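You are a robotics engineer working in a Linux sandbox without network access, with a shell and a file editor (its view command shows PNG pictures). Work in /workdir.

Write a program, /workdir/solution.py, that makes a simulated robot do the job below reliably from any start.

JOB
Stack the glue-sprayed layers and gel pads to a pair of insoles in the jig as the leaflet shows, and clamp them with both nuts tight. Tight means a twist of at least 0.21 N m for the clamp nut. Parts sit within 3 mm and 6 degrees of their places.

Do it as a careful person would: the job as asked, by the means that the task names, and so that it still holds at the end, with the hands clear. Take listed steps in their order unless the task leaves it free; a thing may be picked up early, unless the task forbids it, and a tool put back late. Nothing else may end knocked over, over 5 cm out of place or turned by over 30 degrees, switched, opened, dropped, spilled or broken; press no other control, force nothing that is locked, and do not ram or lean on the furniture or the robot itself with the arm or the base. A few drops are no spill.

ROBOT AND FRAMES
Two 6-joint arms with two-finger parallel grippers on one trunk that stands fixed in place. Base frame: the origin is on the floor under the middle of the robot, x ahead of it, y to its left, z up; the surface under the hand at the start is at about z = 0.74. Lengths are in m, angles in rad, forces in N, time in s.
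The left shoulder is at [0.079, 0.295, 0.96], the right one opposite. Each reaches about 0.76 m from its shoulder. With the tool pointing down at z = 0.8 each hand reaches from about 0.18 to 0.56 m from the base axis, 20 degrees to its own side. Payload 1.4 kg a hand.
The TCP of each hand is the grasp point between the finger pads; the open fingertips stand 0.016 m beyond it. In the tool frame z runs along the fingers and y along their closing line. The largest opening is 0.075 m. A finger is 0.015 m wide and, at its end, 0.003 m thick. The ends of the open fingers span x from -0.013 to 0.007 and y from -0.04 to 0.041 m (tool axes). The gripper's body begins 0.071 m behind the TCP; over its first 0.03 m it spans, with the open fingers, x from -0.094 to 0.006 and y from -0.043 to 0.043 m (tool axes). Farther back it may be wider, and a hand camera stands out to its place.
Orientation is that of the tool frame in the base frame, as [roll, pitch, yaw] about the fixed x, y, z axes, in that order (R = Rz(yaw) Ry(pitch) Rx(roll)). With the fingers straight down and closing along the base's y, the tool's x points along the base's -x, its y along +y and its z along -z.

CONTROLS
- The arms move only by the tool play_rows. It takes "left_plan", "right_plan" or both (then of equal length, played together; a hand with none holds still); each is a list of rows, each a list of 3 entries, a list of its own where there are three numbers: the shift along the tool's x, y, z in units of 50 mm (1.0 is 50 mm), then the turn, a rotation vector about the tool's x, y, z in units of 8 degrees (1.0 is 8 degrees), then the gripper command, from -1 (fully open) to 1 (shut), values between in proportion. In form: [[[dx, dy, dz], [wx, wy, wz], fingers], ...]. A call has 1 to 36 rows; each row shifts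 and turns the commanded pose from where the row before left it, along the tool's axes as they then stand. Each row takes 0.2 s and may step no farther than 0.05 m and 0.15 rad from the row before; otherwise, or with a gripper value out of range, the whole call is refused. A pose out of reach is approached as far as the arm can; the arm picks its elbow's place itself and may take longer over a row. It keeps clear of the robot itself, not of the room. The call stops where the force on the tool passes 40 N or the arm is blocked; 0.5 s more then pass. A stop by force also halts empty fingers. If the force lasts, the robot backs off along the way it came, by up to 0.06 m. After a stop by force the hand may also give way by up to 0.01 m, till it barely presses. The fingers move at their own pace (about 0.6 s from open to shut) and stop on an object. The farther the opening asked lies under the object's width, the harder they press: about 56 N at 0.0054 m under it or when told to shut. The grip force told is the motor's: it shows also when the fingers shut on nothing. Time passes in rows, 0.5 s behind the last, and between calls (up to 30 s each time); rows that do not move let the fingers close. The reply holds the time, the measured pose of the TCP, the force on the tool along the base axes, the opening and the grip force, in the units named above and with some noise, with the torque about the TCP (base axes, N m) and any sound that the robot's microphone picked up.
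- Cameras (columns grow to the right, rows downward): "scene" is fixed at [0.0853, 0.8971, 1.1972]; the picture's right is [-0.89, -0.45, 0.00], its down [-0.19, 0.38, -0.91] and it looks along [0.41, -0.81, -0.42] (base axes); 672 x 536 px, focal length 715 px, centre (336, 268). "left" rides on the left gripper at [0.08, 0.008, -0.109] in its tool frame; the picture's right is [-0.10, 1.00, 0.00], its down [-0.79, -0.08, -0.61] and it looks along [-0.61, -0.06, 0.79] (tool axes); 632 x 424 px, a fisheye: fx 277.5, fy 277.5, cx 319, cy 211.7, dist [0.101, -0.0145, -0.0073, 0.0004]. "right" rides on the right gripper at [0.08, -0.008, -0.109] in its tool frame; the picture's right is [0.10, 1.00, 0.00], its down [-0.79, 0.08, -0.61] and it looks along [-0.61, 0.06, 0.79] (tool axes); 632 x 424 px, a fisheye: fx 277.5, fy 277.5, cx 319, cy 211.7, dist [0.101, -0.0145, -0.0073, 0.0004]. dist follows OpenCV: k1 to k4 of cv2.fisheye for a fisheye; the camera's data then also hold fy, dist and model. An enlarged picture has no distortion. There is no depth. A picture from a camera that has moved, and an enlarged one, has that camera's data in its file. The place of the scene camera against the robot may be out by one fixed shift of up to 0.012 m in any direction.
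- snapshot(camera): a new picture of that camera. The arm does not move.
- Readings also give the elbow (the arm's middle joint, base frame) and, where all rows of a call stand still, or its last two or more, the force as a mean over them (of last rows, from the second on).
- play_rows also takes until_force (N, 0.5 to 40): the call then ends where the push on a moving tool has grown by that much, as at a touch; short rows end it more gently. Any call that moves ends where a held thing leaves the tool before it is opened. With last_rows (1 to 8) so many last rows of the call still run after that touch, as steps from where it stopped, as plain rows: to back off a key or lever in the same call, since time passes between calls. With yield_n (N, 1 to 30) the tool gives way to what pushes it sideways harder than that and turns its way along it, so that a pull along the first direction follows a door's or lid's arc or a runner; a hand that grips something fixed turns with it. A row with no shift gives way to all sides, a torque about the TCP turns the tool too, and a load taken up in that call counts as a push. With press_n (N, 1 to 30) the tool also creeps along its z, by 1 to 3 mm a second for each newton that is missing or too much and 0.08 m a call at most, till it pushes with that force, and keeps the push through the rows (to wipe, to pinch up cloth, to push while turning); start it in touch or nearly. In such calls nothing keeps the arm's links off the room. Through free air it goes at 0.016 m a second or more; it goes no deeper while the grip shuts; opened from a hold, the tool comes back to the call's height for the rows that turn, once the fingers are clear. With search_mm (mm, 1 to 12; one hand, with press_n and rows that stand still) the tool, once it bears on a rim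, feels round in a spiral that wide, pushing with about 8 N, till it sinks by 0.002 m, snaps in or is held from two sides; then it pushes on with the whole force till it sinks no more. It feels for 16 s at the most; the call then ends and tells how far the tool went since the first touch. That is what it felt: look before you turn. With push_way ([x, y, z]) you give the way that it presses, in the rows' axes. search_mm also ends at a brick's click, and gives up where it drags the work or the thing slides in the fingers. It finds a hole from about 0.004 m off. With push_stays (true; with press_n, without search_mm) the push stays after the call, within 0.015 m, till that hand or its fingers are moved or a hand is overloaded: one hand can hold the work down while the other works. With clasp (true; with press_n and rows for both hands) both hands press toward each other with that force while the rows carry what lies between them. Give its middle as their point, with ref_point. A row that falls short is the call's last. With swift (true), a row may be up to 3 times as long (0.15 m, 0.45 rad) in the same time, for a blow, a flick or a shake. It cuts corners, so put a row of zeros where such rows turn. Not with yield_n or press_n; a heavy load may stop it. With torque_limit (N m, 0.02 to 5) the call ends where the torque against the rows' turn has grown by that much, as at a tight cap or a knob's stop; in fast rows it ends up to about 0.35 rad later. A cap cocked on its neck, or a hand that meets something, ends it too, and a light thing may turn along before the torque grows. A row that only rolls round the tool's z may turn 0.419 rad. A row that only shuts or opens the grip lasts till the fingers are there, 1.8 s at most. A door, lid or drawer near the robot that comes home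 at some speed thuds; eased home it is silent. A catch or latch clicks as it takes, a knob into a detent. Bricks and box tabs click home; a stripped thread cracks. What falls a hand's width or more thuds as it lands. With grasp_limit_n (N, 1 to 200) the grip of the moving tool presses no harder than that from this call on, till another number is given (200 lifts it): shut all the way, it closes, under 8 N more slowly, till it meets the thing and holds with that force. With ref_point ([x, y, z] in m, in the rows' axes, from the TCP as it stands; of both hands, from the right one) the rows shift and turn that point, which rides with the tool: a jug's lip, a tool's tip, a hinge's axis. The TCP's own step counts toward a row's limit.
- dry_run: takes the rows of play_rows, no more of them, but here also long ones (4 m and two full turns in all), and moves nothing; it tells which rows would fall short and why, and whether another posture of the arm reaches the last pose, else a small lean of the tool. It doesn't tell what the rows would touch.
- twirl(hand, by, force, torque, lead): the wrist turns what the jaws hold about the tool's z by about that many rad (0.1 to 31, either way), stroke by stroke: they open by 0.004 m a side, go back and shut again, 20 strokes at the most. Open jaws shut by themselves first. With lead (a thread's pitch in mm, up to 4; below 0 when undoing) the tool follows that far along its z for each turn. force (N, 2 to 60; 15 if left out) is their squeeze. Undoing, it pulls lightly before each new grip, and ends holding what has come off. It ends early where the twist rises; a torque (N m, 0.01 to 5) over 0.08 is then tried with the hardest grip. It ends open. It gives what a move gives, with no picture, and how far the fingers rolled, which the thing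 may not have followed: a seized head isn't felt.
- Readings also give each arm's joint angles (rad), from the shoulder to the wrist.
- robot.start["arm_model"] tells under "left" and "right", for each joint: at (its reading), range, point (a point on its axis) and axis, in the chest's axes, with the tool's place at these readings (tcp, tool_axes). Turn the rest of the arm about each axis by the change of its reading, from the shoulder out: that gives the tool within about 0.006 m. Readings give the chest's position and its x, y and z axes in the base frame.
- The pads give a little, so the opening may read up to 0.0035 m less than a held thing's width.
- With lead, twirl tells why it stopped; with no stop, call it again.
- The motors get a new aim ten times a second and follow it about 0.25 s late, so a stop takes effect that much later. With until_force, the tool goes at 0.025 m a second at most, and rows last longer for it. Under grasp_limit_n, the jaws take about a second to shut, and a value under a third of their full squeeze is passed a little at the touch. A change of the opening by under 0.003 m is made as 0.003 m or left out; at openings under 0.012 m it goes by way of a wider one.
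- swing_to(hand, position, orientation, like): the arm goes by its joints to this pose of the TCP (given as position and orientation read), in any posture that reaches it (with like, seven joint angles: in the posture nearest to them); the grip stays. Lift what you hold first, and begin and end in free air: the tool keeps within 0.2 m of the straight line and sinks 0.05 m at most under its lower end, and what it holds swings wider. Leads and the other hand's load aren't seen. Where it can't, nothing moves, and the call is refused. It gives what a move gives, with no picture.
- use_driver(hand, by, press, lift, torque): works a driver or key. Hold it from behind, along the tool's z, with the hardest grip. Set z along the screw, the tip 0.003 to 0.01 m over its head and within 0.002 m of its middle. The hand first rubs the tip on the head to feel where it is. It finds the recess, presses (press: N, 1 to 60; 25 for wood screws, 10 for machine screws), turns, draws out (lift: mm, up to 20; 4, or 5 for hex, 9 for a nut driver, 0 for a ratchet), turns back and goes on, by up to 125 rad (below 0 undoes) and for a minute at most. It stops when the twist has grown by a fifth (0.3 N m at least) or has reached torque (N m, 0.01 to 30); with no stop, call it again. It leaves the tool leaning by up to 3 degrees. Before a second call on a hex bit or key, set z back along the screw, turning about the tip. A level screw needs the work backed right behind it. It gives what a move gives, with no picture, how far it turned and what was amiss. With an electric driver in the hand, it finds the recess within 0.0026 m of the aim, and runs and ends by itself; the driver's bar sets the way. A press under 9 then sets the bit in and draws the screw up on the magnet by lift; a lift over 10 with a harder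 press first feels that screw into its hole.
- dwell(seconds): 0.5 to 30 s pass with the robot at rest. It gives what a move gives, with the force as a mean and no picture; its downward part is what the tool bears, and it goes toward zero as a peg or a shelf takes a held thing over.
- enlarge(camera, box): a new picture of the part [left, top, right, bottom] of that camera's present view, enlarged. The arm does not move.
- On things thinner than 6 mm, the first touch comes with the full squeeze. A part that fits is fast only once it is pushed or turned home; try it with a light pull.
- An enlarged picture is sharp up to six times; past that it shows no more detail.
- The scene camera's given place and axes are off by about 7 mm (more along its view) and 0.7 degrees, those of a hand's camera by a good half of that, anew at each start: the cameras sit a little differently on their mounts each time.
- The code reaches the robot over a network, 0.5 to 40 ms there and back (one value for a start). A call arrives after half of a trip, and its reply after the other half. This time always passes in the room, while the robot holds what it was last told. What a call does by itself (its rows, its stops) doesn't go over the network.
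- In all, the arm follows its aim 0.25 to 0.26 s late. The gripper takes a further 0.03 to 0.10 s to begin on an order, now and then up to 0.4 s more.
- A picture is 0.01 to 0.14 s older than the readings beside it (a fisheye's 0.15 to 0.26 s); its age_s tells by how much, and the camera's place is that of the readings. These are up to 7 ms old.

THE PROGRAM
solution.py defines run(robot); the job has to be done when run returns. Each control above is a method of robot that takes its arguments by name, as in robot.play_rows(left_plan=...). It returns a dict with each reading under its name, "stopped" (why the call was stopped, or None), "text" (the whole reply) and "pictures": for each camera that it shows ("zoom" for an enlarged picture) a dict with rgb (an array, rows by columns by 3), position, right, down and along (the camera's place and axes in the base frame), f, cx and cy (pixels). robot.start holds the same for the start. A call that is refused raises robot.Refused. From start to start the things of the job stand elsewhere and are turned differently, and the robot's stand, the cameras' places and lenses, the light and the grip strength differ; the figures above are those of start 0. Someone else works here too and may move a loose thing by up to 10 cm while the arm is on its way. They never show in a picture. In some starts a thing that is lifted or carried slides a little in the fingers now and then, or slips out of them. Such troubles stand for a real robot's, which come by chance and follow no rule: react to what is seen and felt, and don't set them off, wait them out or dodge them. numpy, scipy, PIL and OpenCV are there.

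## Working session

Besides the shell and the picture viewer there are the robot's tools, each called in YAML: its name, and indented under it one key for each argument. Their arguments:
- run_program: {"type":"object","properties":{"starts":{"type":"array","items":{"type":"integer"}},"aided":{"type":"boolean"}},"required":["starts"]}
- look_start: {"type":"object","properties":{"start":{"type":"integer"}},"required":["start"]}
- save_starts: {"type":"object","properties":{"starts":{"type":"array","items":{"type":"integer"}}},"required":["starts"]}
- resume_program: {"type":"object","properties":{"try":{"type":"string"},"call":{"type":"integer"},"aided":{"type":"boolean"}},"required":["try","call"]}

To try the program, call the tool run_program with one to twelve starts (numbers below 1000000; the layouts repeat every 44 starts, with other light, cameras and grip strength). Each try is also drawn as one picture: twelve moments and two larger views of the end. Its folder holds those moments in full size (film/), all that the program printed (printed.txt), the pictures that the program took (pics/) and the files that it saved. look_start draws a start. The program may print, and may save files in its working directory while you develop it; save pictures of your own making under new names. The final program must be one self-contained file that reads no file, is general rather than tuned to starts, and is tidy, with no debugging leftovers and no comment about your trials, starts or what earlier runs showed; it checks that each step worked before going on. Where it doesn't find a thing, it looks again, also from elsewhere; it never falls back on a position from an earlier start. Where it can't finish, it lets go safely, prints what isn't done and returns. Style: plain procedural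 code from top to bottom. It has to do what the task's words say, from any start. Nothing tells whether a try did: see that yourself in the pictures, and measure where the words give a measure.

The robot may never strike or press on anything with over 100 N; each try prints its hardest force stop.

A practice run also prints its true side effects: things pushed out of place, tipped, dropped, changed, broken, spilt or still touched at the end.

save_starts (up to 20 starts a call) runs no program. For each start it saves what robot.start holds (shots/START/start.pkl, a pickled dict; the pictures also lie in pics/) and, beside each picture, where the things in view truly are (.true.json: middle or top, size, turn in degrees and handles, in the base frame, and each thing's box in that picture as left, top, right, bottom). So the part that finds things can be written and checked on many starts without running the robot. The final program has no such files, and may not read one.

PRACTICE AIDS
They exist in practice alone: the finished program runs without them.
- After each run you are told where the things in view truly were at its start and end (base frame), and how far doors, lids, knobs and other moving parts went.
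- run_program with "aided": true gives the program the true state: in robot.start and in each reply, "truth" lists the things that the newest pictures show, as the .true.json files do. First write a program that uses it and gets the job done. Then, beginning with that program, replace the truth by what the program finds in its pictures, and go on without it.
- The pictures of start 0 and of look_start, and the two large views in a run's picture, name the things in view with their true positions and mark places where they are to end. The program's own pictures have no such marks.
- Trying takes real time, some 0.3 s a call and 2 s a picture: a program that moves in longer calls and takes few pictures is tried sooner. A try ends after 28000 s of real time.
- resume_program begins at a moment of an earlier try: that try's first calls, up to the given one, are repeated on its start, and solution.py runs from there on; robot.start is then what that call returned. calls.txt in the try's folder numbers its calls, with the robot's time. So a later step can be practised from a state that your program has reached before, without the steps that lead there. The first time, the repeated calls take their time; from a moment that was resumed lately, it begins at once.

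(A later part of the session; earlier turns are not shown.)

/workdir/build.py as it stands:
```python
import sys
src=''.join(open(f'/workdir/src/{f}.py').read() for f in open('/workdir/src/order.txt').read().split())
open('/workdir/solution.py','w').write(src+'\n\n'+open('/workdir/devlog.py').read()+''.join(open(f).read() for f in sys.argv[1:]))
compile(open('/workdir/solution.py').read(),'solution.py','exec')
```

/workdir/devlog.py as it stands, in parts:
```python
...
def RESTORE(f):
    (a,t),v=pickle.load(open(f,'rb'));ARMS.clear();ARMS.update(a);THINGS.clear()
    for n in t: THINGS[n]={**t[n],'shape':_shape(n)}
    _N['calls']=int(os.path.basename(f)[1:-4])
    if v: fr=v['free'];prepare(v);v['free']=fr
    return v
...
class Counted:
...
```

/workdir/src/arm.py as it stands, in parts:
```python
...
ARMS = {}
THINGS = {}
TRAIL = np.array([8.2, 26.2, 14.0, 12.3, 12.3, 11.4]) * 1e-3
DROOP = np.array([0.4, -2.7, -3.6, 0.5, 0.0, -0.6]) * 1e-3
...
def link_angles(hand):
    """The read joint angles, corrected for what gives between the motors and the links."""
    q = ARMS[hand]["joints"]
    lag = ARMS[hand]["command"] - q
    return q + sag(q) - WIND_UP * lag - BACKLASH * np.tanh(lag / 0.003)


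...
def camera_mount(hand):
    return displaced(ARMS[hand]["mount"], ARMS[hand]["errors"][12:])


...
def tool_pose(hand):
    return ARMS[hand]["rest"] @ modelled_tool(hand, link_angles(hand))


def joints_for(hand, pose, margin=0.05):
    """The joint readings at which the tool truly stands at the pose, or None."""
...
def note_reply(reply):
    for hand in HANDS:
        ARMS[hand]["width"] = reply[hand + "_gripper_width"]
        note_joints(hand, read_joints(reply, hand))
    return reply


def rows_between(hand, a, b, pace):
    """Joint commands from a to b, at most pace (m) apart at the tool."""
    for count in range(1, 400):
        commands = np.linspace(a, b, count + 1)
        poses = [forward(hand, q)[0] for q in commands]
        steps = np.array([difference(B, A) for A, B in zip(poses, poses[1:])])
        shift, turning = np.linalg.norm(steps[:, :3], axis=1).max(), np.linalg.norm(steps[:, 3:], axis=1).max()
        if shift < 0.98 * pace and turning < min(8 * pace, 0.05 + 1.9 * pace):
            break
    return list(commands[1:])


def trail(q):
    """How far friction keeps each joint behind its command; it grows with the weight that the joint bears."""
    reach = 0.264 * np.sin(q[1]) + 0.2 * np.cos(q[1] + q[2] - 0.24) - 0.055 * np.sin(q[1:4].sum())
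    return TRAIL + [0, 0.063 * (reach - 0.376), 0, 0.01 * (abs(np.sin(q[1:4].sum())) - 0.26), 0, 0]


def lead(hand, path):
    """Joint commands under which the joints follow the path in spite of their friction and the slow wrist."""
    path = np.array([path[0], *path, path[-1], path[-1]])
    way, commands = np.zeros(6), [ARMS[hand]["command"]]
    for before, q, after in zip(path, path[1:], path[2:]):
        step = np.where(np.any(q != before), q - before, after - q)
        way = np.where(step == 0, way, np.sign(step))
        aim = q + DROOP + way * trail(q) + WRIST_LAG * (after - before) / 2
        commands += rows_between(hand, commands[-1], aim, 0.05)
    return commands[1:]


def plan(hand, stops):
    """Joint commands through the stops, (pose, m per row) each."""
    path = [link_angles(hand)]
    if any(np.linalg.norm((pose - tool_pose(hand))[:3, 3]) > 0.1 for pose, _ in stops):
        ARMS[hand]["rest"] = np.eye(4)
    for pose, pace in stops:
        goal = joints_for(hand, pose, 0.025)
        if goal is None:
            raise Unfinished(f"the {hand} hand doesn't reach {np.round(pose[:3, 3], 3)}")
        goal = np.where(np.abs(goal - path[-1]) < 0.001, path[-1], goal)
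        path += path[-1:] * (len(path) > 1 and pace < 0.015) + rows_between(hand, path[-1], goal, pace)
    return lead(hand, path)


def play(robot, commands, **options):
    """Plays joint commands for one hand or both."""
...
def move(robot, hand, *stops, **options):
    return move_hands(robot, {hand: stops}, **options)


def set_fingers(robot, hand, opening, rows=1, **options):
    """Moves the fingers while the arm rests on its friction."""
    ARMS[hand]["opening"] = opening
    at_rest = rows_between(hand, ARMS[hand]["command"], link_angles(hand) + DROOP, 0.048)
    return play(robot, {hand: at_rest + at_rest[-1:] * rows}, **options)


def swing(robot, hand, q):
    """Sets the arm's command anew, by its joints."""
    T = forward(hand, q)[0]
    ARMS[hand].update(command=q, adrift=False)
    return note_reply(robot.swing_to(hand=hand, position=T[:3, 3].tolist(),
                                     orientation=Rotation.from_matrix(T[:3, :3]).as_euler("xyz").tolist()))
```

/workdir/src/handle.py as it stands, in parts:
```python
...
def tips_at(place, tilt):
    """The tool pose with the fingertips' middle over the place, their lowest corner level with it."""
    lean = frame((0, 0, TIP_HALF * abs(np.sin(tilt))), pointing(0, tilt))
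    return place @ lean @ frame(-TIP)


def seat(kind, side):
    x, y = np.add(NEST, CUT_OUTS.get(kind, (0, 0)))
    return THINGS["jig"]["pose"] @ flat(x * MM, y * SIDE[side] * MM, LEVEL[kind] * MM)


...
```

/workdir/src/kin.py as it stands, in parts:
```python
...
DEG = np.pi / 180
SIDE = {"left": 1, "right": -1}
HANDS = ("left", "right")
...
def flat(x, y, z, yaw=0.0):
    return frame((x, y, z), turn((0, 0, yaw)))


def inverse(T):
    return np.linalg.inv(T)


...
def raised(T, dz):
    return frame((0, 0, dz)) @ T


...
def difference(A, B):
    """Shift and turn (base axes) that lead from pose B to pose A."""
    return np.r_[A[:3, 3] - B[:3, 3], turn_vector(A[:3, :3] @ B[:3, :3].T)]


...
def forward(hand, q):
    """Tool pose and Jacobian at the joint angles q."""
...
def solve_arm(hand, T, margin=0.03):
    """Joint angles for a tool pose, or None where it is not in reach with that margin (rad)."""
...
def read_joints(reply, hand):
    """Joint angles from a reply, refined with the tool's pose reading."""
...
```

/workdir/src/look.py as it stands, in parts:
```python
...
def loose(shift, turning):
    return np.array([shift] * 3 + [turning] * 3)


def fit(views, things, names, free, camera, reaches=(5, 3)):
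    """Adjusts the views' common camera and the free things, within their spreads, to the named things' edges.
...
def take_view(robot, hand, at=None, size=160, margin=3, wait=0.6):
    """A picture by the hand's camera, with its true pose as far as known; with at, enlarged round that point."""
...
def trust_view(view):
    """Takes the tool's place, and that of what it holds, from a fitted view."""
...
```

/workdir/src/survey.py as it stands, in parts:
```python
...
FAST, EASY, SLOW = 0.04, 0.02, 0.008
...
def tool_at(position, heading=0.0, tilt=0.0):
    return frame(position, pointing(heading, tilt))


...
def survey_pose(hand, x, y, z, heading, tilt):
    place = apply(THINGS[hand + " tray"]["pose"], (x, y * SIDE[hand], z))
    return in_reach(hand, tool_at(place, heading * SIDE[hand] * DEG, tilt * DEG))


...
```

View /workdir/pics/a.png

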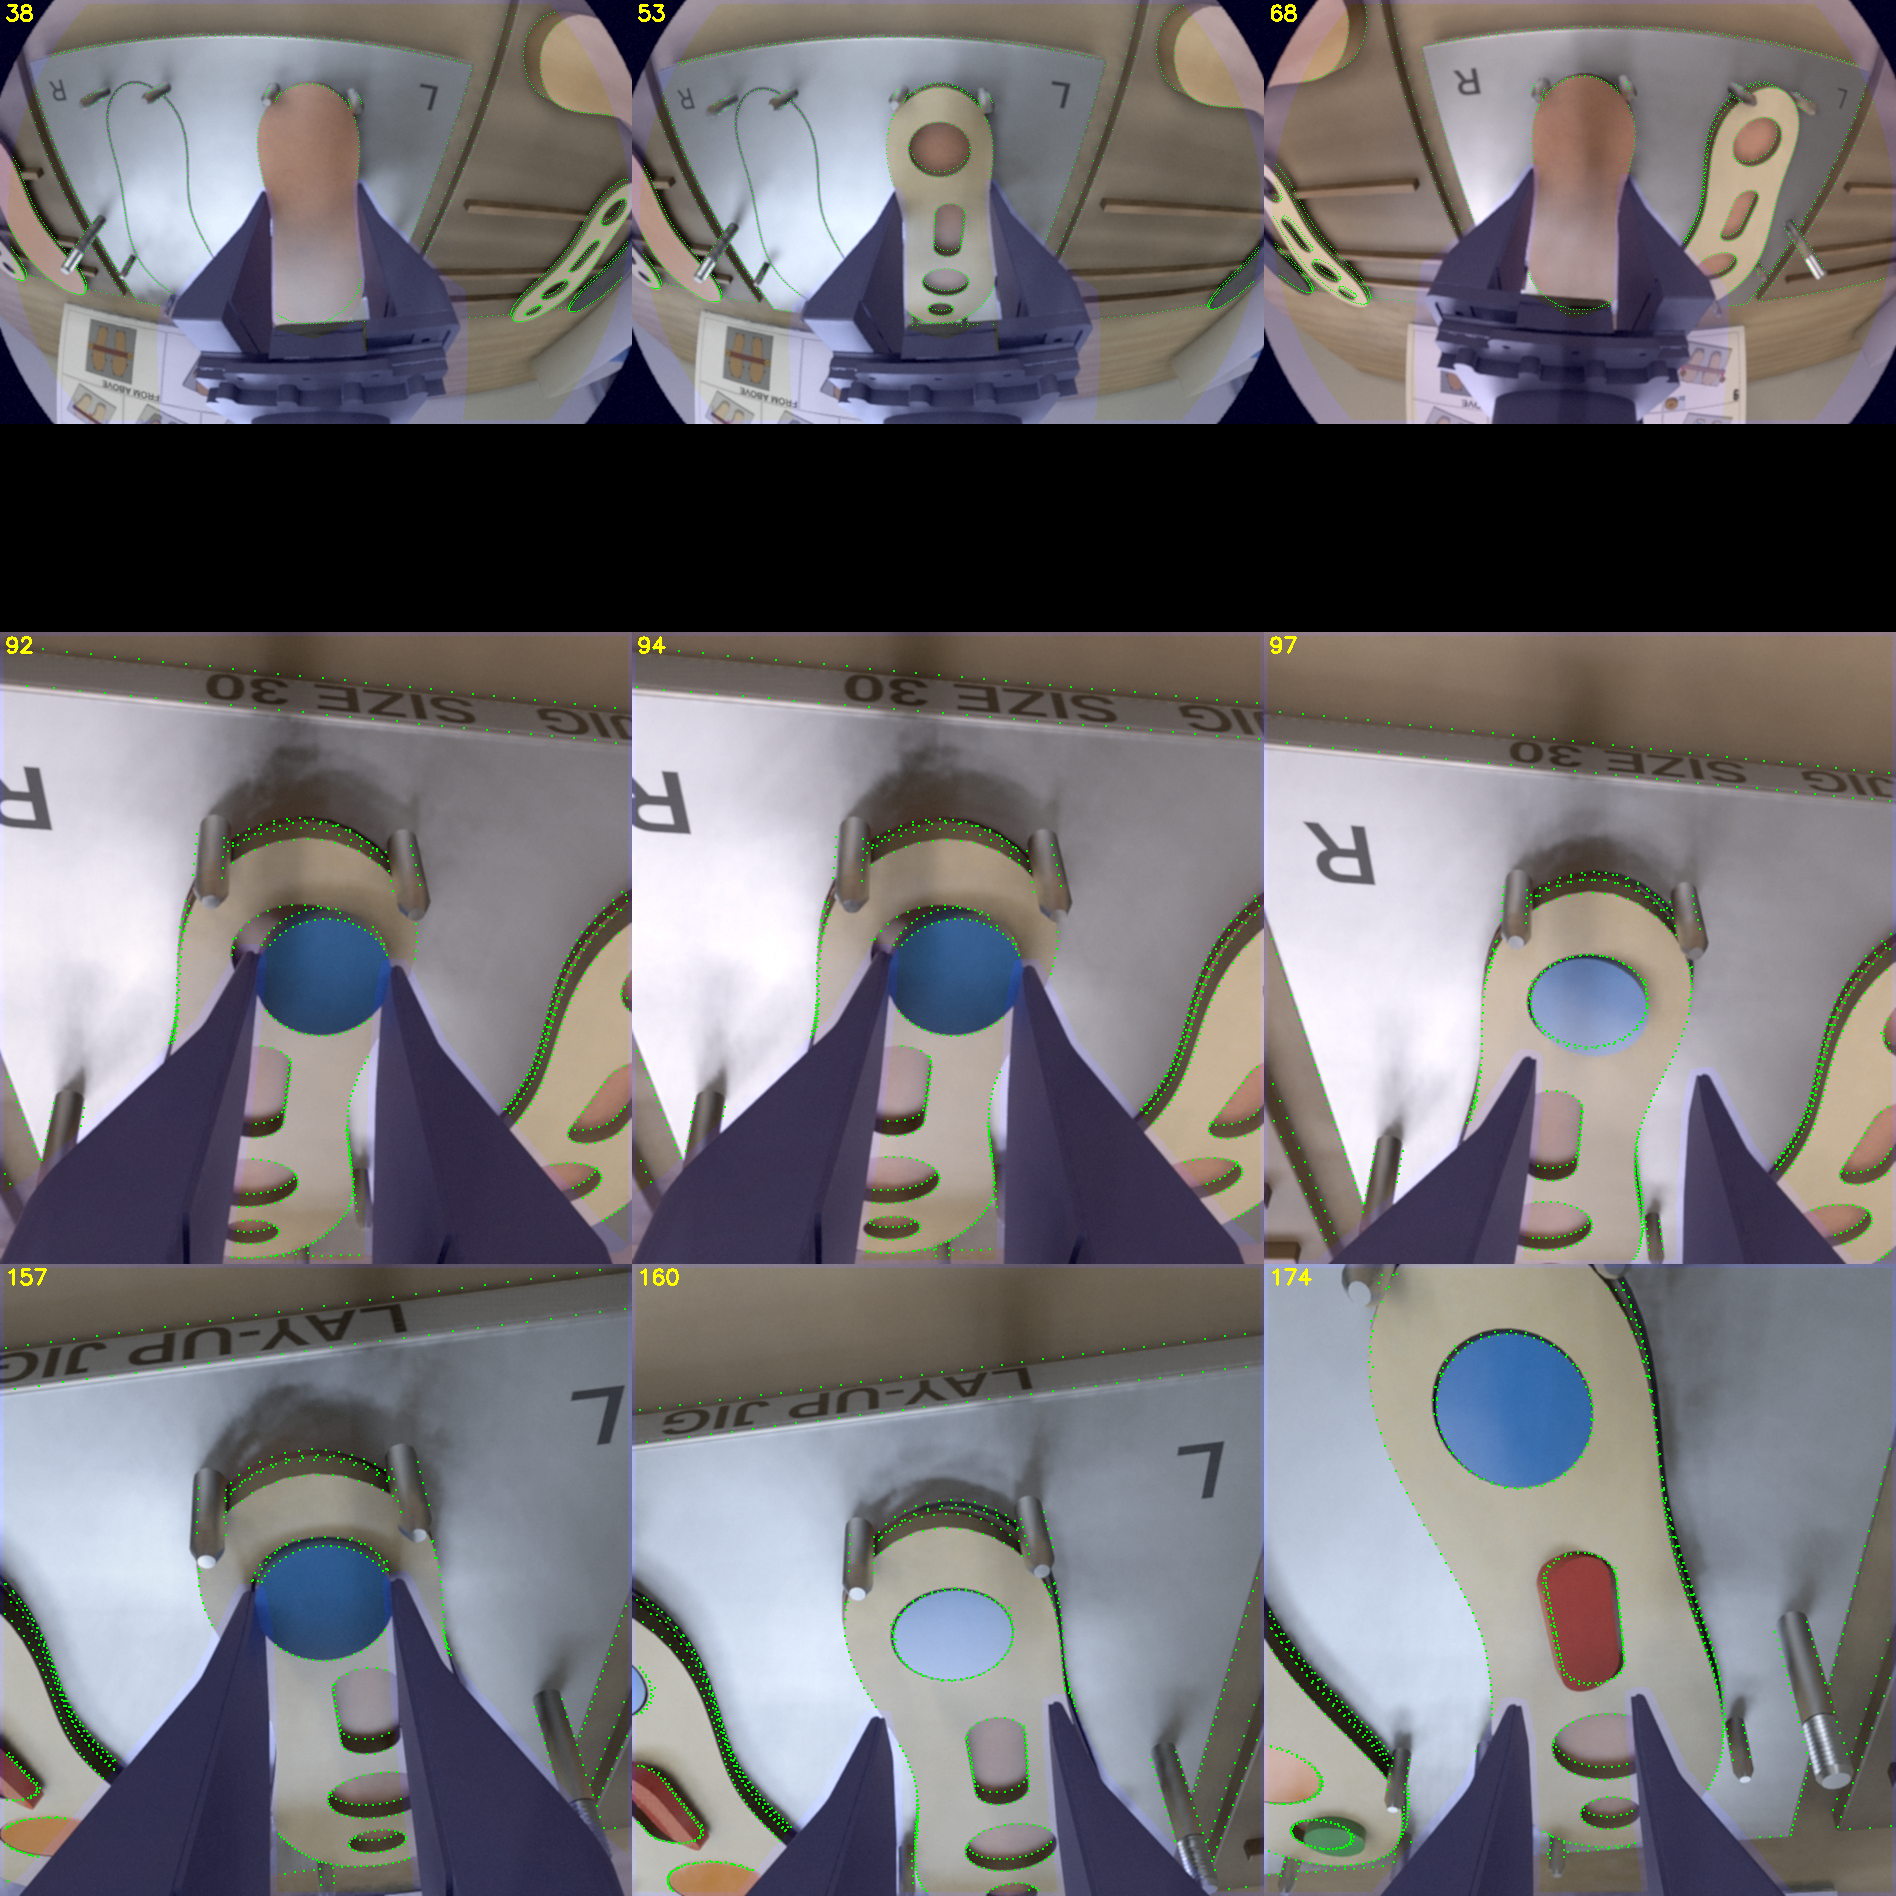

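```bash
cd /workdir && python - <<'EOF'
s=open('src/arm.py').read()
a=s.index('def rows_between');b=s.index('def trail')
s=s[:a]+'''def way_length(hand, a, b, parts=1):
    """How far (m) the tool goes between two sets of joint angles; a turn counts as the way of a point 0.33 m out."""
    poses = [forward(hand, q)[0] for q in np.linspace(a, b, parts + 1)]
    steps = np.array([difference(B, A) for A, B in zip(poses, poses[1:])]).reshape(-1, 2, 3)
    return parts * np.max(np.linalg.norm(steps, axis=2) * [1, 0.333])


def rows_between(hand, a, b):
    """Joint commands from a to b in as few rows as are allowed."""
    return list(np.linspace(a, b, 2 + int(way_length(hand, a, b) / 0.048))[1:])


def eased(hand, a, b, pace):
    """Joint angles from a to b, at most pace (m) apart, slowing down so that the arm doesn't swing past b."""
    length = way_length(hand, a, b, 5)
    for count in range(1, 400):
        k = np.minimum(np.arange(count), 9)
        steps = np.minimum(pace, np.minimum(0.006 * 2.5 ** k, 0.0015 * 2.0 ** k[::-1]))
        if steps.sum() >= length:
            break
    return [a + share * (b - a) for share in np.cumsum(steps)[:-1] / steps.sum()] + [b]


'''+s[b:]
s=s.replace("rows_between(hand, commands[-1], aim, 0.05)","rows_between(hand, commands[-1], aim)")
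s=s.replace("path += path[-1:] * (len(path) > 1 and pace < 0.015) + rows_between(hand, path[-1], goal, pace)","path += path[-1:] * (len(path) > 1) + eased(hand, path[-1], goal, pace)")
s=s.replace("link_angles(hand) + DROOP, 0.048)","link_angles(hand) + DROOP)")
open('src/arm.py','w').write(s)
EOF
cat > /tmp/t1.py <<'EOF'
def run(robot):
    robot=Counted(robot);RESTORE('/workdir/runs/015_start15/st/c023.pkl')
    move(robot,'right',(survey_pose('right',-0.15,-0.02,0.12,0,10),FAST))
    h='left';R=np.random.default_rng(1);out=[]
    def rec(tag,goal,q0,g):
        v=take_view(robot,h,wait=0.5);T=tool_pose(h);fit([v],THINGS,list(THINGS),{},loose(.003,.01),(7,4,3))
        true=v['pose']@inverse(camera_mount(h))
        out.append((tag,q0,g,ARMS[h]['command'],ARMS[h]['joints'],link_angles(h),joints_for(h,true,0),difference(T,goal),difference(true,goal)));trust_view(v)
    for k in range(8):
        P=THINGS['left tray']['pose']@flat(R.uniform(-.15,-.04),R.uniform(-.1,.1),0.042) if k%2 else seat('board',h)@flat(R.uniform(-.06,0.02),-0.01,0.035)
        G=tips_at(P,(3 if k%2 else 15)*DEG)
        q0=link_angles(h);move(robot,h,(raised(tool_pose(h),0.045),FAST),(raised(G,0.045),FAST),(G,EASY));rec(0,G,q0,joints_for(h,G))
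        for j in range(2):
            q0=link_angles(h);move(robot,h,(G,SLOW));rec(1+j,G,q0,joints_for(h,G))
        G=raised(G,-0.012);q0=link_angles(h);move(robot,h,(G,SLOW));rec(3,G,q0,joints_for(h,G))
    pickle.dump(out,open('out.pkl','wb'))
EOF
python build.py /tmp/t1.py; cat > /tmp/a.py <<'EOF'
import pickle,numpy as np,sys
np.set_printoptions(precision=1,suppress=True,linewidth=220)
for tag,q0,g,c,q,l,t,e,et in pickle.load(open(sys.argv[1]+'/out.pkl','rb')):
    print(tag,'want',np.clip((g-q0)*1e3,-99,99),'miss',(t-g)*1e3,'read',e[:3]*1e3,'true',et[[0,1,2,5]]*1e3)
EOF
```

```text
(no output)
```

resume_program:
  try: "015_start15"
  call: 23

```text
start 15: the program ran to its end; ended at 143 s after 65 calls; force stops 0; side effects: none; picture: runs/016_start15/film.png
truly, at the start (base frame, m): lay-up jig middle [0.495, 0.01, 0.772], turned -90.0 degrees; left-foot fibre board middle [0.543, 0.223, 0.758], turned -86.0 degrees; left-foot cut-out foam layer middle [0.537, 0.323, 0.759], turned -86.0 degrees; left-foot top cover middle [0.531, 0.423, 0.758], turned -86.0 degrees; left-foot press block middle [0.378, 0.257, 0.756], turned 4.0 degrees; heel gel pad middle [0.401, 0.434, 0.758], turned -86.0 degrees; arch gel pad middle [0.333, 0.439, 0.758], turned -86.0 degrees; ball gel pad middle [0.331, 0.389, 0.758], turned -86.0 degrees; toe gel pad middle [0.401, 0.387, 0.758], turned -86.0 degrees; right-foot fibre board middle [0.521, -0.191, 0.758], turned -90.0 degrees; right-foot cut-out foam layer middle [0.521, -0.291, 0.759], turned -90.0 degrees; right-foot top cover middle [0.521, -0.391, 0.758], turned -90.0 degrees; right-foot press block middle [0.359, -0.236, 0.756], turned 180.0 degrees; heel gel pad middle [0.393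, -0.41, 0.758], turned -90.0 degrees; arch gel pad middle [0.325, -0.42, 0.758], turned -90.0 degrees; ball gel pad middle [0.32, -0.37, 0.758], turned -90.0 degrees
truly, at the end (base frame, m): lay-up jig middle [0.495, 0.01, 0.772], turned -90.0 degrees; left-foot fibre board middle [0.543, 0.223, 0.758], turned -86.0 degrees; left-foot cut-out foam layer middle [0.537, 0.323, 0.759], turned -86.0 degrees; left-foot top cover middle [0.531, 0.423, 0.758], turned -86.0 degrees; left-foot press block middle [0.378, 0.257, 0.756], turned 4.0 degrees; heel gel pad middle [0.401, 0.434, 0.758], turned -86.0 degrees; arch gel pad middle [0.333, 0.439, 0.758], turned -86.0 degrees; ball gel pad middle [0.331, 0.389, 0.758], turned -86.0 degrees; toe gel pad middle [0.401, 0.387, 0.758], turned -86.0 degrees; right-foot fibre board middle [0.521, -0.191, 0.758], turned -90.0 degrees; right-foot cut-out foam layer middle [0.521, -0.291, 0.759], turned -90.0 degrees; right-foot top cover middle [0.521, -0.391, 0.758], turned -90.0 degrees; right-foot press block middle [0.359, -0.236, 0.756], turned 180.0 degrees; heel gel pad middle [0.393, -0.41, 0.758], turned -90.0 degrees; arch gel pad middle [0.325, -0.42, 0.758], turned -90.0 degrees; ball gel pad middle [0.32, -0.37, 0.758], turned -90.0 degrees
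```

```bash
cd /workdir && python /tmp/a.py runs/016_start15 | sed 's/  */ /g'
```

```text
0 want [-99. 99. -99. -99. 99. 99.] miss [-0.3 4.8 0.5 -0.4 1. -0.5] read [ 0.4 0.2 -1.1] true [-0.7 0.4 -2.3 -0.6]
1 want [ 0.3 -4.8 -0.4 -2.2 0.6 0.5] miss [-0.2 4.8 -0.4 -1.4 0.9 -0.5] read [ 0. 0.7 -1.2] true [-0.2 0.2 -2.1 -0.5]
2 want [ 0.2 -4.8 0.3 -1.1 0.7 0.5] miss [-0.2 4.3 -0.6 -1.5 0.9 -0.5] read [-0.1 0.1 -1.7] true [-0. 0.1 -1.8 -0.5]
3 want [ 0.1 13.7 18.2 -36.6 0.6 0.6] miss [-0. 2. 1.6 -4.6 0.9 -0.6] read [ 0.5 0.5 -1.9] true [ 0.3 0. -1.2 -0.4]
0 want [ 99. 18.7 -44.2 99. -99. -99. ] miss [ 1.1 1. 16. -9.1 -1.6 -4.5] read [-1.9 0.6 -2.9] true [-3.2 0.5 -4. -3.5]
1 want [ -1.1 -1. -16. 8.7 1.7 4.4] miss [ 0.9 0.1 -11.5 11.6 2.7 0.7] read [0.9 0.6 2.7] true [1. 0.7 2.7 1.7]
2 want [ -0.9 -0.1 11.6 -12.1 -2.5 -0.8] miss [ 0.8 0.3 -6.2 6. 2.7 0.9] read [0.5 1.6 1.2] true [0.6 0.7 1.3 1.8]
3 want [ -0.7 18.4 22.1 -41. -2.5 -1. ] miss [ 0.9 2.7 -2.7 -0.5 2.3 0.7] read [ 0.6 0.4 -0.6] true [ 0.6 0.7 -0.6 1.7]
0 want [-99. 78.6 -99. -20.6 99. 99. ] miss [ 2.3 4.5 1.4 4.9 -2.4 -0.8] read [-0.7 1.2 -1. ] true [-1.7 1.7 -2.6 1. ]
1 want [-2.3 -4.5 -1.4 -7.4 3.9 0.8] miss [ 2.1 3.4 -19.2 2.4 -2.4 -0.6] read [ 4.6 -1.2 4.2] true [ 4.4 -1.4 3.4 0.9]
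2 want [-2.1 -3.4 19.3 -5.2 3.8 0.6] miss [ 1.8 -2.4 2.4 -4.7 -2.2 -0.5] read [1.1 0. 0.6] true [0.9 0.2 0.6 0.8]
3 want [ -1.9 17. 18.7 -33.7 3.7 0.6] miss [ 1.6 -3.4 -0.3 -0.5 -2.2 -0.8] read [ 0.6 -0.1 1.2] true [0.9 0.1 1.7 0.3]
0 want [ 99. -99. 99. -99. -99. -99.] miss [ 3.8 4.4 3.4 -2.2 -4.7 -7.7] read [-1. 0.9 -2.3] true [-1.5 0.8 -2.2 -4.1]
1 want [-3.8 -4.4 -3.3 1.8 4.8 7.6] miss [ 3.6 4.3 -8.4 8.2 -3.6 -4.5] read [0.3 0.7 1. ] true [ 0.4 0.9 0.4 -1. ]
2 want [-3.6 -4.3 8.4 -8.6 3.6 4.5] miss [ 3.5 2.7 -1.7 3. -3.5 -3.4] read [-0.7 0.7 -0.7] true [-0.6 0.7 -0.5 -0.2]
3 want [ -3.3 22.2 15.3 -42. 3.6 3.3] miss [ 3. -0. -4.7 6. -2.8 -0.3] read [0.3 0.7 0.5] true [0.3 0.6 1. 2.5]
0 want [-99. 99. -99. 99. 99. 99.] miss [ 0.7 8.3 5. -2.3 -2.5 -1.3] read [-1.2 0.2 -3.9] true [-2. 1. -5.2 -1.1]
1 want [-0.7 -8.3 -5. -0.2 4. 1.3] miss [ 0.5 6.2 -3.3 -2.5 1.1 2.1] read [ 0.9 -0.2 -0.9] true [ 0.8 0. -2.1 2.9]
2 want [-0.5 -6.2 3.2 -0.1 0.4 -2.1] miss [ 0.5 0.4 6.1 -3.1 1.1 2.1] read [-0.9 0.1 -1.9] true [-0.8 0.8 -1.7 2.8]
3 want [ -0.6 15.3 13.7 -34.9 0.4 -2. ] miss [ 0.5 0.5 11.5 -6. 1.1 2.2] read [-1.1 3.2 -3.7] true [-1.8 1.3 -3.1 2.8]
0 want [ 99. -99. 99. -60.8 -99. -99. ] miss [ 5.4 3. 4.3 0.1 -5.5 -9.5] read [-1.8 2. -1.9] true [-2.3 1.2 -1.8 -4.4]
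1 want [-5.4 -3. -4.3 -0.5 5.5 9.5] miss [ 5.2 2.3 -7.6 -0.4 -4.2 -8.6] read [2.4 0.9 1. ] true [ 2.3 1.9 0.6 -3.5]
2 want [-5.2 -2.3 7.6 -0.1 4.2 8.6] miss [ 5. 2.3 4.2 0.1 -3.3 -4.8] read [-2.1 1.4 -1.4] true [-2.1 1.2 -1.6 0. ]
3 want [ -4.8 21.8 9.5 -38.3 3.3 4.6] miss [ 4.8 3.8 -4.4 3.3 -2.7 -3.9] read [-0. 1.4 -1.1] true [ 0. 1.5 -0.4 0.8]
0 want [-99. 49. -99. -32.2 99. 99. ] miss [ 1.4 8.1 10.9 -12.8 -2.1 0.3] read [-0.4 0.6 -5. ] true [-1.5 1.3 -5.9 1.3]
1 want [ -1.4 -8.1 -10.8 10.3 3.7 -0.3] miss [ 1.3 1.9 0.6 1.8 -2. 0.2] read [-0.3 1.2 -0.4] true [-0.7 0.7 -1. 1.1]
2 want [-1.3 -1.9 -0.6 -4.2 3.6 -0.2] miss [ 1.2 -1.4 0.5 -9.5 -1.9 0.2] read [ 1.9 -1.4 0.7] true [ 2.1 -1. 0.6 0.9]
3 want [ -1.4 22. 15.5 -29.8 3.5 -0. ] miss [ 1.1 -0.4 6.7 -3.7 -2. 0.2] read [-1.5 0.7 -1.9] true [-1.1 0.8 -1.4 0.8]
0 want [ 99. 33.1 -71.4 99. -99. -99. ] miss [ 6.9 2.2 9. -3.8 -4.2 -6.8] read [-2.2 3.2 -2.5] true [-2.8 2. -2.7 -0.2]
1 want [-6.9 -2.2 -8.9 3.4 4.3 6.8] miss [ 6.8 1.8 1.8 0.3 -3.5 -2.9] read [-0.7 0.8 -0.3] true [-1.3 2.1 -1. 3.8]
2 want [-6.8 -1.8 -1.8 -0.8 3.6 2.9] miss [ 4.5 0.8 -7. 1.3 -1.5 -0.9] read [1.7 1.8 1.2] true [1.8 1.8 1.1 3.5]
3 want [ -4.3 20.2 21.5 -37.4 1.6 0.7] miss [ 2.5 5.5 2.3 -6.8 -1.2 -1.1] read [-0.4 1.1 -3.5] true [-0.2 0.8 -2.8 1.4]
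```

```bash
cd /workdir && cat > /tmp/t1.py <<'EOF'
def run(robot):
    robot=Counted(robot);RESTORE('/workdir/runs/015_start15/st/c023.pkl')
    h='left';out=[]
    move(robot,h,(tool_at((0.46,0.3,0.85)),FAST));time.sleep(1)
    note_reply(robot.dwell(seconds=0.5));set_fingers(robot,h,0.035);c=ARMS[h]['command'].copy()
    def rec(tag,r): out.append((tag,r['clock'],ARMS[h]['command'],read_joints(r,h),np.r_[r[h+'_force'],r[h+'_moment']],np.r_[r['right_force'],r['right_moment']]))
    e=np.eye(6)
    for k in range(8): rec('dwell',robot.dwell(seconds=0.5))
    for tag,cm in(('zero1',[c]),('zero5',[c]*5),('small',[c+e[1]*.002,c]),('big',[c+e[1]*.015,c-e[1]*.015,c])):
        for k in range(10):
            rec(tag,play(robot,{h:cm}));rec(' dw',robot.dwell(seconds=0.5))
    pickle.dump(out,open('out.pkl','wb'))
EOF
python build.py /tmp/t1.py; cat > /tmp/a.py <<'EOF'
import sys;sys.path.insert(0,'/workdir')
from dev import *
np.set_printoptions(precision=1,suppress=True,linewidth=220)
kp=np.array([80,80,80,10,10,10.]);line=''
for tag,t,c,q,F,Fr in pickle.load(open(sys.argv[1]+'/out.pkl','rb')):
    T,J=forward('left',q)
    if tag!=' dw': print(line);line=f'{tag} {t} lag {(c-q)*1e3}'
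    line+=f' F {F[:3]} {F[3:]*100}'
print(line)
EOF
```

```text
(no output)
```

resume_program:
  try: "015_start15"
  call: 23

```text
start 15: the program ran to its end; ended at 128 s after 91 calls; force stops 0; side effects: none; picture: runs/017_start15/film.png
truly, at the start (base frame, m): lay-up jig middle [0.495, 0.01, 0.772], turned -90.0 degrees; left-foot fibre board middle [0.543, 0.223, 0.758], turned -86.0 degrees; left-foot cut-out foam layer middle [0.537, 0.323, 0.759], turned -86.0 degrees; left-foot top cover middle [0.531, 0.423, 0.758], turned -86.0 degrees; left-foot press block middle [0.378, 0.257, 0.756], turned 4.0 degrees; heel gel pad middle [0.401, 0.434, 0.758], turned -86.0 degrees; arch gel pad middle [0.333, 0.439, 0.758], turned -86.0 degrees; ball gel pad middle [0.331, 0.389, 0.758], turned -86.0 degrees; toe gel pad middle [0.401, 0.387, 0.758], turned -86.0 degrees; right-foot fibre board middle [0.521, -0.191, 0.758], turned -90.0 degrees; right-foot cut-out foam layer middle [0.521, -0.291, 0.759], turned -90.0 degrees; right-foot top cover middle [0.521, -0.391, 0.758], turned -90.0 degrees; right-foot press block middle [0.359, -0.236, 0.756], turned 180.0 degrees; heel gel pad middle [0.393, -0.41, 0.758], turned -90.0 degrees; arch gel pad middle [0.325, -0.42, 0.758], turned -90.0 degrees; ball gel pad middle [0.32, -0.37, 0.758], turned -90.0 degrees
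truly, at the end (base frame, m): lay-up jig middle [0.495, 0.01, 0.772], turned -90.0 degrees; left-foot fibre board middle [0.543, 0.223, 0.758], turned -86.0 degrees; left-foot cut-out foam layer middle [0.537, 0.323, 0.759], turned -86.0 degrees; left-foot top cover middle [0.531, 0.423, 0.758], turned -86.0 degrees; left-foot press block middle [0.378, 0.257, 0.756], turned 4.0 degrees; heel gel pad middle [0.401, 0.434, 0.758], turned -86.0 degrees; arch gel pad middle [0.333, 0.439, 0.758], turned -86.0 degrees; ball gel pad middle [0.331, 0.389, 0.758], turned -86.0 degrees; toe gel pad middle [0.401, 0.387, 0.758], turned -86.0 degrees; right-foot fibre board middle [0.521, -0.191, 0.758], turned -90.0 degrees; right-foot cut-out foam layer middle [0.521, -0.291, 0.759], turned -90.0 degrees; right-foot top cover middle [0.521, -0.391, 0.758], turned -90.0 degrees; right-foot press block middle [0.359, -0.236, 0.756], turned 180.0 degrees; heel gel pad middle [0.393, -0.41, 0.758], turned -90.0 degrees; arch gel pad middle [0.325, -0.42, 0.758], turned -90.0 degrees; ball gel pad middle [0.32, -0.37, 0.758], turned -90.0 degrees
```

```bash
cd /workdir && python /tmp/a.py runs/017_start15 | sed 's/  */ /g'
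```

```text
dwell 38.4 lag [-1.7 -2.5 1.7 -7.5 0.2 -1.2] F [-4.3 0.1 -1.4] [-1. -3. -4.]
dwell 39.4 lag [-1.7 -2.9 2.9 -8.1 0.2 -1.2] F [-4.4 0.7 -1. ] [ 0. -3. -5.]
dwell 40.4 lag [-1.9 -3. 3.1 -8.1 0.1 -1.1] F [-4.9 0.4 -0.1] [ 1. -5. -3.]
dwell 41.4 lag [-1.9 -2.7 3.3 -7.5 0.1 -1.1] F [-3.3 0.4 -1.4] [ 0. -5. 1.]
dwell 42.4 lag [-1.9 -2.5 3.3 -7.6 0.1 -1.1] F [-3.4 0.7 -1.5] [-2. -5. -4.]
dwell 43.4 lag [-1.9 -2.6 3.5 -7.5 0.1 -1.1] F [-3.6 0.5 -1.2] [-1. -1. -2.]
dwell 44.4 lag [-1.9 -2.7 3.6 -7.4 0.1 -1.1] F [-3.8 -0.2 0.2] [ 3. -4. 0.]
dwell 45.5 lag [-1.9 -2.8 4.2 -7.8 0.1 -1.1] F [-3. 0. -0.3] [-5. -1. -3.]
zero1 46.2 lag [-2.2 -3. 4.6 -7.6 0. -1. ] F [-3.2 -0.1 -1. ] [-3. -3. -3.] F [-2.6 0.4 -1.7] [-2. -4. -1.]
zero1 47.9 lag [-2.2 -2.9 4.8 -7.6 0. -1. ] F [-2.6 -1. -1.5] [-3. -2. 0.] F [-2.5 0.2 0.4] [-1. -1. -1.]
zero1 49.6 lag [-2.2 -2.7 4.9 -7. -0. -0.9] F [-2.9 -0.7 -0.4] [ 4. -6. 0.] F [-2.5 -0.3 -0.4] [-1. -2. -5.]
zero1 51.3 lag [-2.2 -2.6 5.1 -7. -0. -0.9] F [-2.9 0.6 -0.5] [-2. -3. 0.] F [-2.5 -0.4 0.2] [ 1. -2. 1.]
zero1 53.0 lag [-2.2 -3.2 6.2 -7.5 -0. -0.9] F [-3. 0.2 -0.3] [-3. -2. 3.] F [-3.2 -0.6 -0.3] [ 3. 0. -1.]
zero1 54.8 lag [-2.4 -3.1 6.4 -7.5 -0.1 -0.9] F [-2.5 0.2 -1. ] [ 0. -10. 2.] F [-1.9 -0.7 -0.1] [-1. -4. -4.]
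zero1 56.5 lag [-2. -3.1 6.7 -7.5 0. -1. ] F [-2.3 -0.1 -1.2] [ 2. -3. 0.] F [-2.6 -1. -1.2] [-2. -8. -4.]
zero1 58.2 lag [-2. -3.1 7.5 -8.4 0. -1. ] F [-3.2 0.7 -0.5] [ 0. -3. -4.] F [-3.2 0.2 -0.5] [ 0. -2. 0.]
zero1 59.9 lag [-2. -3.2 7.7 -8.4 0. -1. ] F [-1.2 -0.1 -0.6] [ 0. -1. -2.] F [-2.1 -1.1 -0.1] [ 1. -5. -1.]
zero1 61.6 lag [-2. -3.3 8.7 -8.5 -0. -1. ] F [-2.9 -0.1 -0.4] [-2. -1. 1.] F [-2.4 -0.6 -0.6] [ 2. -5. 1.]
zero5 64.2 lag [-2. -3.3 8.5 -7.3 0. -1. ] F [-2.6 -0.2 -0.4] [1. 1. 0.] F [-1.8 0.3 0.2] [-6. -2. -2.]
zero5 66.7 lag [-2. -3.2 8.5 -7.4 0. -1. ] F [-1.9 -0.3 -0.4] [ 1. -4. -2.] F [-1.7 -0.4 -0.8] [ 2. -4. 2.]
zero5 69.2 lag [-1.7 -3.4 8.2 -7.4 0.1 -1.2] F [-1.6 -0.5 -0.2] [ 1. -2. 0.] F [-2.1 0. -0.7] [ 2. -5. -1.]
zero5 71.7 lag [-1.7 -3.4 8.3 -7.3 0.1 -1.2] F [-1.6 0.4 -0.4] [-5. 1. 2.] F [-1.9 0.5 1.3] [ 0. -2. -2.]
zero5 74.2 lag [-1.9 -3.3 8.5 -7.3 0. -1.1] F [-1. 0.8 -0.6] [ 2. -1. -1.] F [-1. 0.1 -0.5] [1. 1. 0.]
zero5 76.7 lag [-1.7 -3.7 9.5 -7.6 -0.4 -1.2] F [-0.7 -1. -1.1] [1. 0. 2.] F [-1.9 0.5 -0.5] [-6. -2. 0.]
zero5 79.3 lag [-1.7 -3.8 9.6 -7.5 -0.4 -1.2] F [-0.3 -0.7 -0.7] [ 0. -2. 0.] F [-0.5 0.1 0.4] [ 1. -3. 2.]
zero5 81.8 lag [-1.7 -3.7 9.8 -7.6 -0.4 -1.2] F [-1.1 -0.1 -0.6] [ 2. -1. -1.] F [-0.8 -0.7 -0.2] [-1. -2. 0.]
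zero5 84.3 lag [-1.7 -3.7 9.8 -7.6 -0.4 -1.2] F [-1.6 -0.6 0.5] [-2. 3. 0.] F [-0.6 0.2 -0.5] [-1. -2. 0.]
zero5 86.8 lag [-1.7 -3.8 10. -7.5 -0.4 -1.2] F [-1.3 0.3 -1.1] [-4. -3. -1.] F [-0.2 0. -0.8] [ 0. -4. -1.]
small 88.7 lag [-1.9 -4.6 10.9 -7.4 -0.5 -1.1] F [-0.7 0.3 0.4] [-2. -1. -1.] F [ 0.1 0.5 -0.2] [ 0. 0. -1.]
small 90.7 lag [-2.2 -4.7 11.1 -7.3 -0.6 -0.9] F [ 1.7 0.4 -0.6] [ 0. -1. -1.] F [0.8 0. 0.3] [ 2. 0. -2.]
small 92.6 lag [-2.2 -4.6 10.9 -7.4 -0.6 -0.9] F [ 2.4 -0.5 0.2] [-2. 2. 1.] F [ 1.6 -0.8 -0.3] [2. 1. 1.]
small 94.5 lag [-1.7 -4.9 10.9 -7.2 -0.4 -1.2] F [1.3 0.5 0.6] [ 1. 1. -4.] F [ 1.5 -1.1 0.6] [0. 1. 4.]
small 96.4 lag [-1.7 -4.9 10.7 -7.2 -0.4 -1.2] F [ 1.8 -0.6 0.8] [ 0. 1. -4.] F [ 1.6 -0.7 0.5] [0. 2. 4.]
small 98.3 lag [-2.6 -4.8 10.6 -7.3 -0.7 -0.7] F [-0.3 0.2 1. ] [-1. -3. 0.] F [ 0. 0. -0.4] [-2. -2. -1.]
small 100.2 lag [-2.1 -4.9 10.4 -7.3 -0.5 -1. ] F [-0.9 -0.4 0.2] [ 0. -1. 1.] F [-0.2 0. -0.7] [-2. -3. -3.]
small 102.2 lag [-0.2 -4.9 10.7 -7.2 -0.1 -0.9] F [ 0.6 -0.4 0.4] [2. 2. 1.] F [0.6 0.1 0.4] [0. 1. 1.]
small 104.1 lag [-0.9 -3.6 9. -6.6 -0.2 -0.6] F [-0.1 -0.5 -0.6] [5. 0. 1.] F [-0.3 0.4 -0.3] [ 2. 2. -2.]
small 106.0 lag [-0.5 -4. 10.1 -7.3 -0.2 -0.8] F [1.4 0.5 0.4] [-3. -2. 0.] F [2.9 0.6 0.2] [-1. -1. -1.]
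big 108.1 lag [ 0.2 -3.7 8.9 -6.9 -0.4 -1.2] F [-0.2 0.1 1.2] [ 2. -4. 0.] F [-0.3 -0.7 -0.3] [ 1. -1. -1.]
big 110.2 lag [-0.6 -4.1 9.5 -6.5 -0.7 -0.7] F [ 0.2 -0.4 0.6] [2. 0. 0.] F [ 0.7 -1.2 0.8] [ 2. -1. 1.]
big 112.3 lag [-0.6 -3.7 8.9 -6.9 -0.6 -0.7] F [ 0.6 -0.8 0.2] [-2. 0. 2.] F [ 0.1 -0.1 0.7] [1. 1. 3.]
big 114.5 lag [-2.1 -3.7 8.3 -7.4 -0.1 -0.5] F [-2. 0.8 -0.3] [-1. -3. -3.] F [-2.1 0.2 -0.9] [ 2. -4. -2.]
big 116.6 lag [-0.4 -3.8 9.1 -7.2 -0.1 -0.9] F [ 0.1 0.1 -0.4] [-1. 0. 0.] F [-0.7 0.4 0. ] [ 1. -1. -1.]
big 118.7 lag [-0.2 -3.5 9. -7.4 -0. -1. ] F [-0.8 -0.2 -0.4] [ 1. -3. -1.] F [-0.2 0.3 0.1] [-2. -2. 1.]
big 120.8 lag [-0.7 -3.5 8.9 -7.5 -0.2 -0.7] F [-1.6 -0.6 -0.8] [ 2. -3. -2.] F [-2.7 1. -1.3] [-1. -5. 0.]
big 122.9 lag [-1.1 -3.8 10.2 -7. -0.4 -0.5] F [ 0.1 -0.2 0. ] [ 1. -3. 0.] F [ 0. -0.3 0.7] [ 1. 0. -1.]
big 125.1 lag [-1.9 -4.2 10.4 -8.7 -0.5 -1.1] F [-1.9 -0.1 -0.9] [ 0. -5. 0.] F [-1.9 -0.3 -1.3] [-2. -2. 2.]
big 127.2 lag [-1.9 -3.2 7.2 -6.5 -0.5 -1.1] F [ 3.6 -0.2 -0.2] [2. 6. 1.] F [ 3.6 -0.9 0.9] [-1. 1. 1.]
```

```bash
cd /workdir && cat > /tmp/t1.py <<'EOF'
def run(robot):
    robot=Counted(robot);RESTORE('/workdir/runs/015_start15/st/c023.pkl')
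    out=[];R=np.random.default_rng(0)
    for h in HANDS: swing(robot,h,solve_arm(h,tool_at((0.46,0.3*SIDE[h],0.85))))
    def rec(tag,r): out.append((tag,r['clock'],{h:(ARMS[h]['command'],read_joints(r,h),np.r_[r[h+'_force'],r[h+'_moment']],r[h+'_joint angles'],r[h+'_position'],r[h+'_orientation']) for h in HANDS}))
    rec(0,note_reply(robot.dwell(seconds=1)))
    for k in range(150):
        n=1 if k<70 else 4 if k<110 else 1
        cm={}
        for h in HANDS:
            c=ARMS[h]['joints']+DROOP+TRAIL*R.uniform(-.5,.5,6)
            if k>=110: c=ARMS[h]['command']+0.12*(c-ARMS[h]['command'])
            cm[h]=list(np.linspace(ARMS[h]['command'],c,n+1)[1:])
        rec(n,play(robot,cm))
    pickle.dump(out,open('out.pkl','wb'))
EOF
python build.py /tmp/t1.py; cat > /tmp/a.py <<'EOF'
import sys;sys.path.insert(0,'/workdir')
from dev import *
np.set_printoptions(precision=2,suppress=True,linewidth=220)
D=pickle.load(open(sys.argv[1]+'/out.pkl','rb'))
for h in HANDS:
    c,q,F=[np.array([d[2][h][i] for d in D]) for i in range(3)];F=F*[1,1,1,10,10,10]
    lag=(c-q)*100;st=np.diff(c,axis=0,prepend=c[:1])*100
    X=np.c_[lag,np.ones(len(c))][1:];B=np.linalg.lstsq(X,F[1:],rcond=None)[0];print(h,'per 10 mrad');print(B)
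    r=F[1:]-X@B
    for a,b in((0,70),(70,110),(110,150)): print('res',r[a:b].std(0),'ac',np.array([np.corrcoef(r[a:b-1,i],r[a+1:b,i])[0,1] for i in range(6)]),'dq',np.diff(q[a:b],axis=0).std(0)*1e3)
    print('Fx res',r[:,0].round(1).tolist())
    print('q2',((q[:,2]-q[0,2])*1e3).round(0).astype(int).tolist())
EOF
```

```text
(no output)
```

resume_program:
  try: "015_start15"
  call: 23

```text
start 15: the program ran to its end; ended at 167 s after 153 calls; force stops 0; side effects: none; picture: runs/018_start15/film.png
truly, at the start (base frame, m): lay-up jig middle [0.495, 0.01, 0.772], turned -90.0 degrees; left-foot fibre board middle [0.543, 0.223, 0.758], turned -86.0 degrees; left-foot cut-out foam layer middle [0.537, 0.323, 0.759], turned -86.0 degrees; left-foot top cover middle [0.531, 0.423, 0.758], turned -86.0 degrees; left-foot press block middle [0.378, 0.257, 0.756], turned 4.0 degrees; heel gel pad middle [0.401, 0.434, 0.758], turned -86.0 degrees; arch gel pad middle [0.333, 0.439, 0.758], turned -86.0 degrees; ball gel pad middle [0.331, 0.389, 0.758], turned -86.0 degrees; toe gel pad middle [0.401, 0.387, 0.758], turned -86.0 degrees; right-foot fibre board middle [0.521, -0.191, 0.758], turned -90.0 degrees; right-foot cut-out foam layer middle [0.521, -0.291, 0.759], turned -90.0 degrees; right-foot top cover middle [0.521, -0.391, 0.758], turned -90.0 degrees; right-foot press block middle [0.359, -0.236, 0.756], turned 180.0 degrees; heel gel pad middle [0.393, -0.41, 0.758], turned -90.0 degrees; arch gel pad middle [0.325, -0.42, 0.758], turned -90.0 degrees; ball gel pad middle [0.32, -0.37, 0.758], turned -90.0 degrees
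truly, at the end (base frame, m): lay-up jig middle [0.495, 0.01, 0.772], turned -90.0 degrees; left-foot fibre board middle [0.543, 0.223, 0.758], turned -86.0 degrees; left-foot cut-out foam layer middle [0.537, 0.323, 0.759], turned -86.0 degrees; left-foot top cover middle [0.531, 0.423, 0.758], turned -86.0 degrees; left-foot press block middle [0.378, 0.257, 0.756], turned 4.0 degrees; heel gel pad middle [0.401, 0.434, 0.758], turned -86.0 degrees; arch gel pad middle [0.333, 0.439, 0.758], turned -86.0 degrees; ball gel pad middle [0.331, 0.389, 0.758], turned -86.0 degrees; toe gel pad middle [0.401, 0.387, 0.758], turned -86.0 degrees; right-foot fibre board middle [0.521, -0.191, 0.758], turned -90.0 degrees; right-foot cut-out foam layer middle [0.521, -0.291, 0.759], turned -90.0 degrees; right-foot top cover middle [0.521, -0.391, 0.758], turned -90.0 degrees; right-foot press block middle [0.359, -0.236, 0.756], turned 180.0 degrees; heel gel pad middle [0.393, -0.41, 0.758], turned -90.0 degrees; arch gel pad middle [0.325, -0.42, 0.758], turned -90.0 degrees; ball gel pad middle [0.32, -0.37, 0.758], turned -90.0 degrees
```

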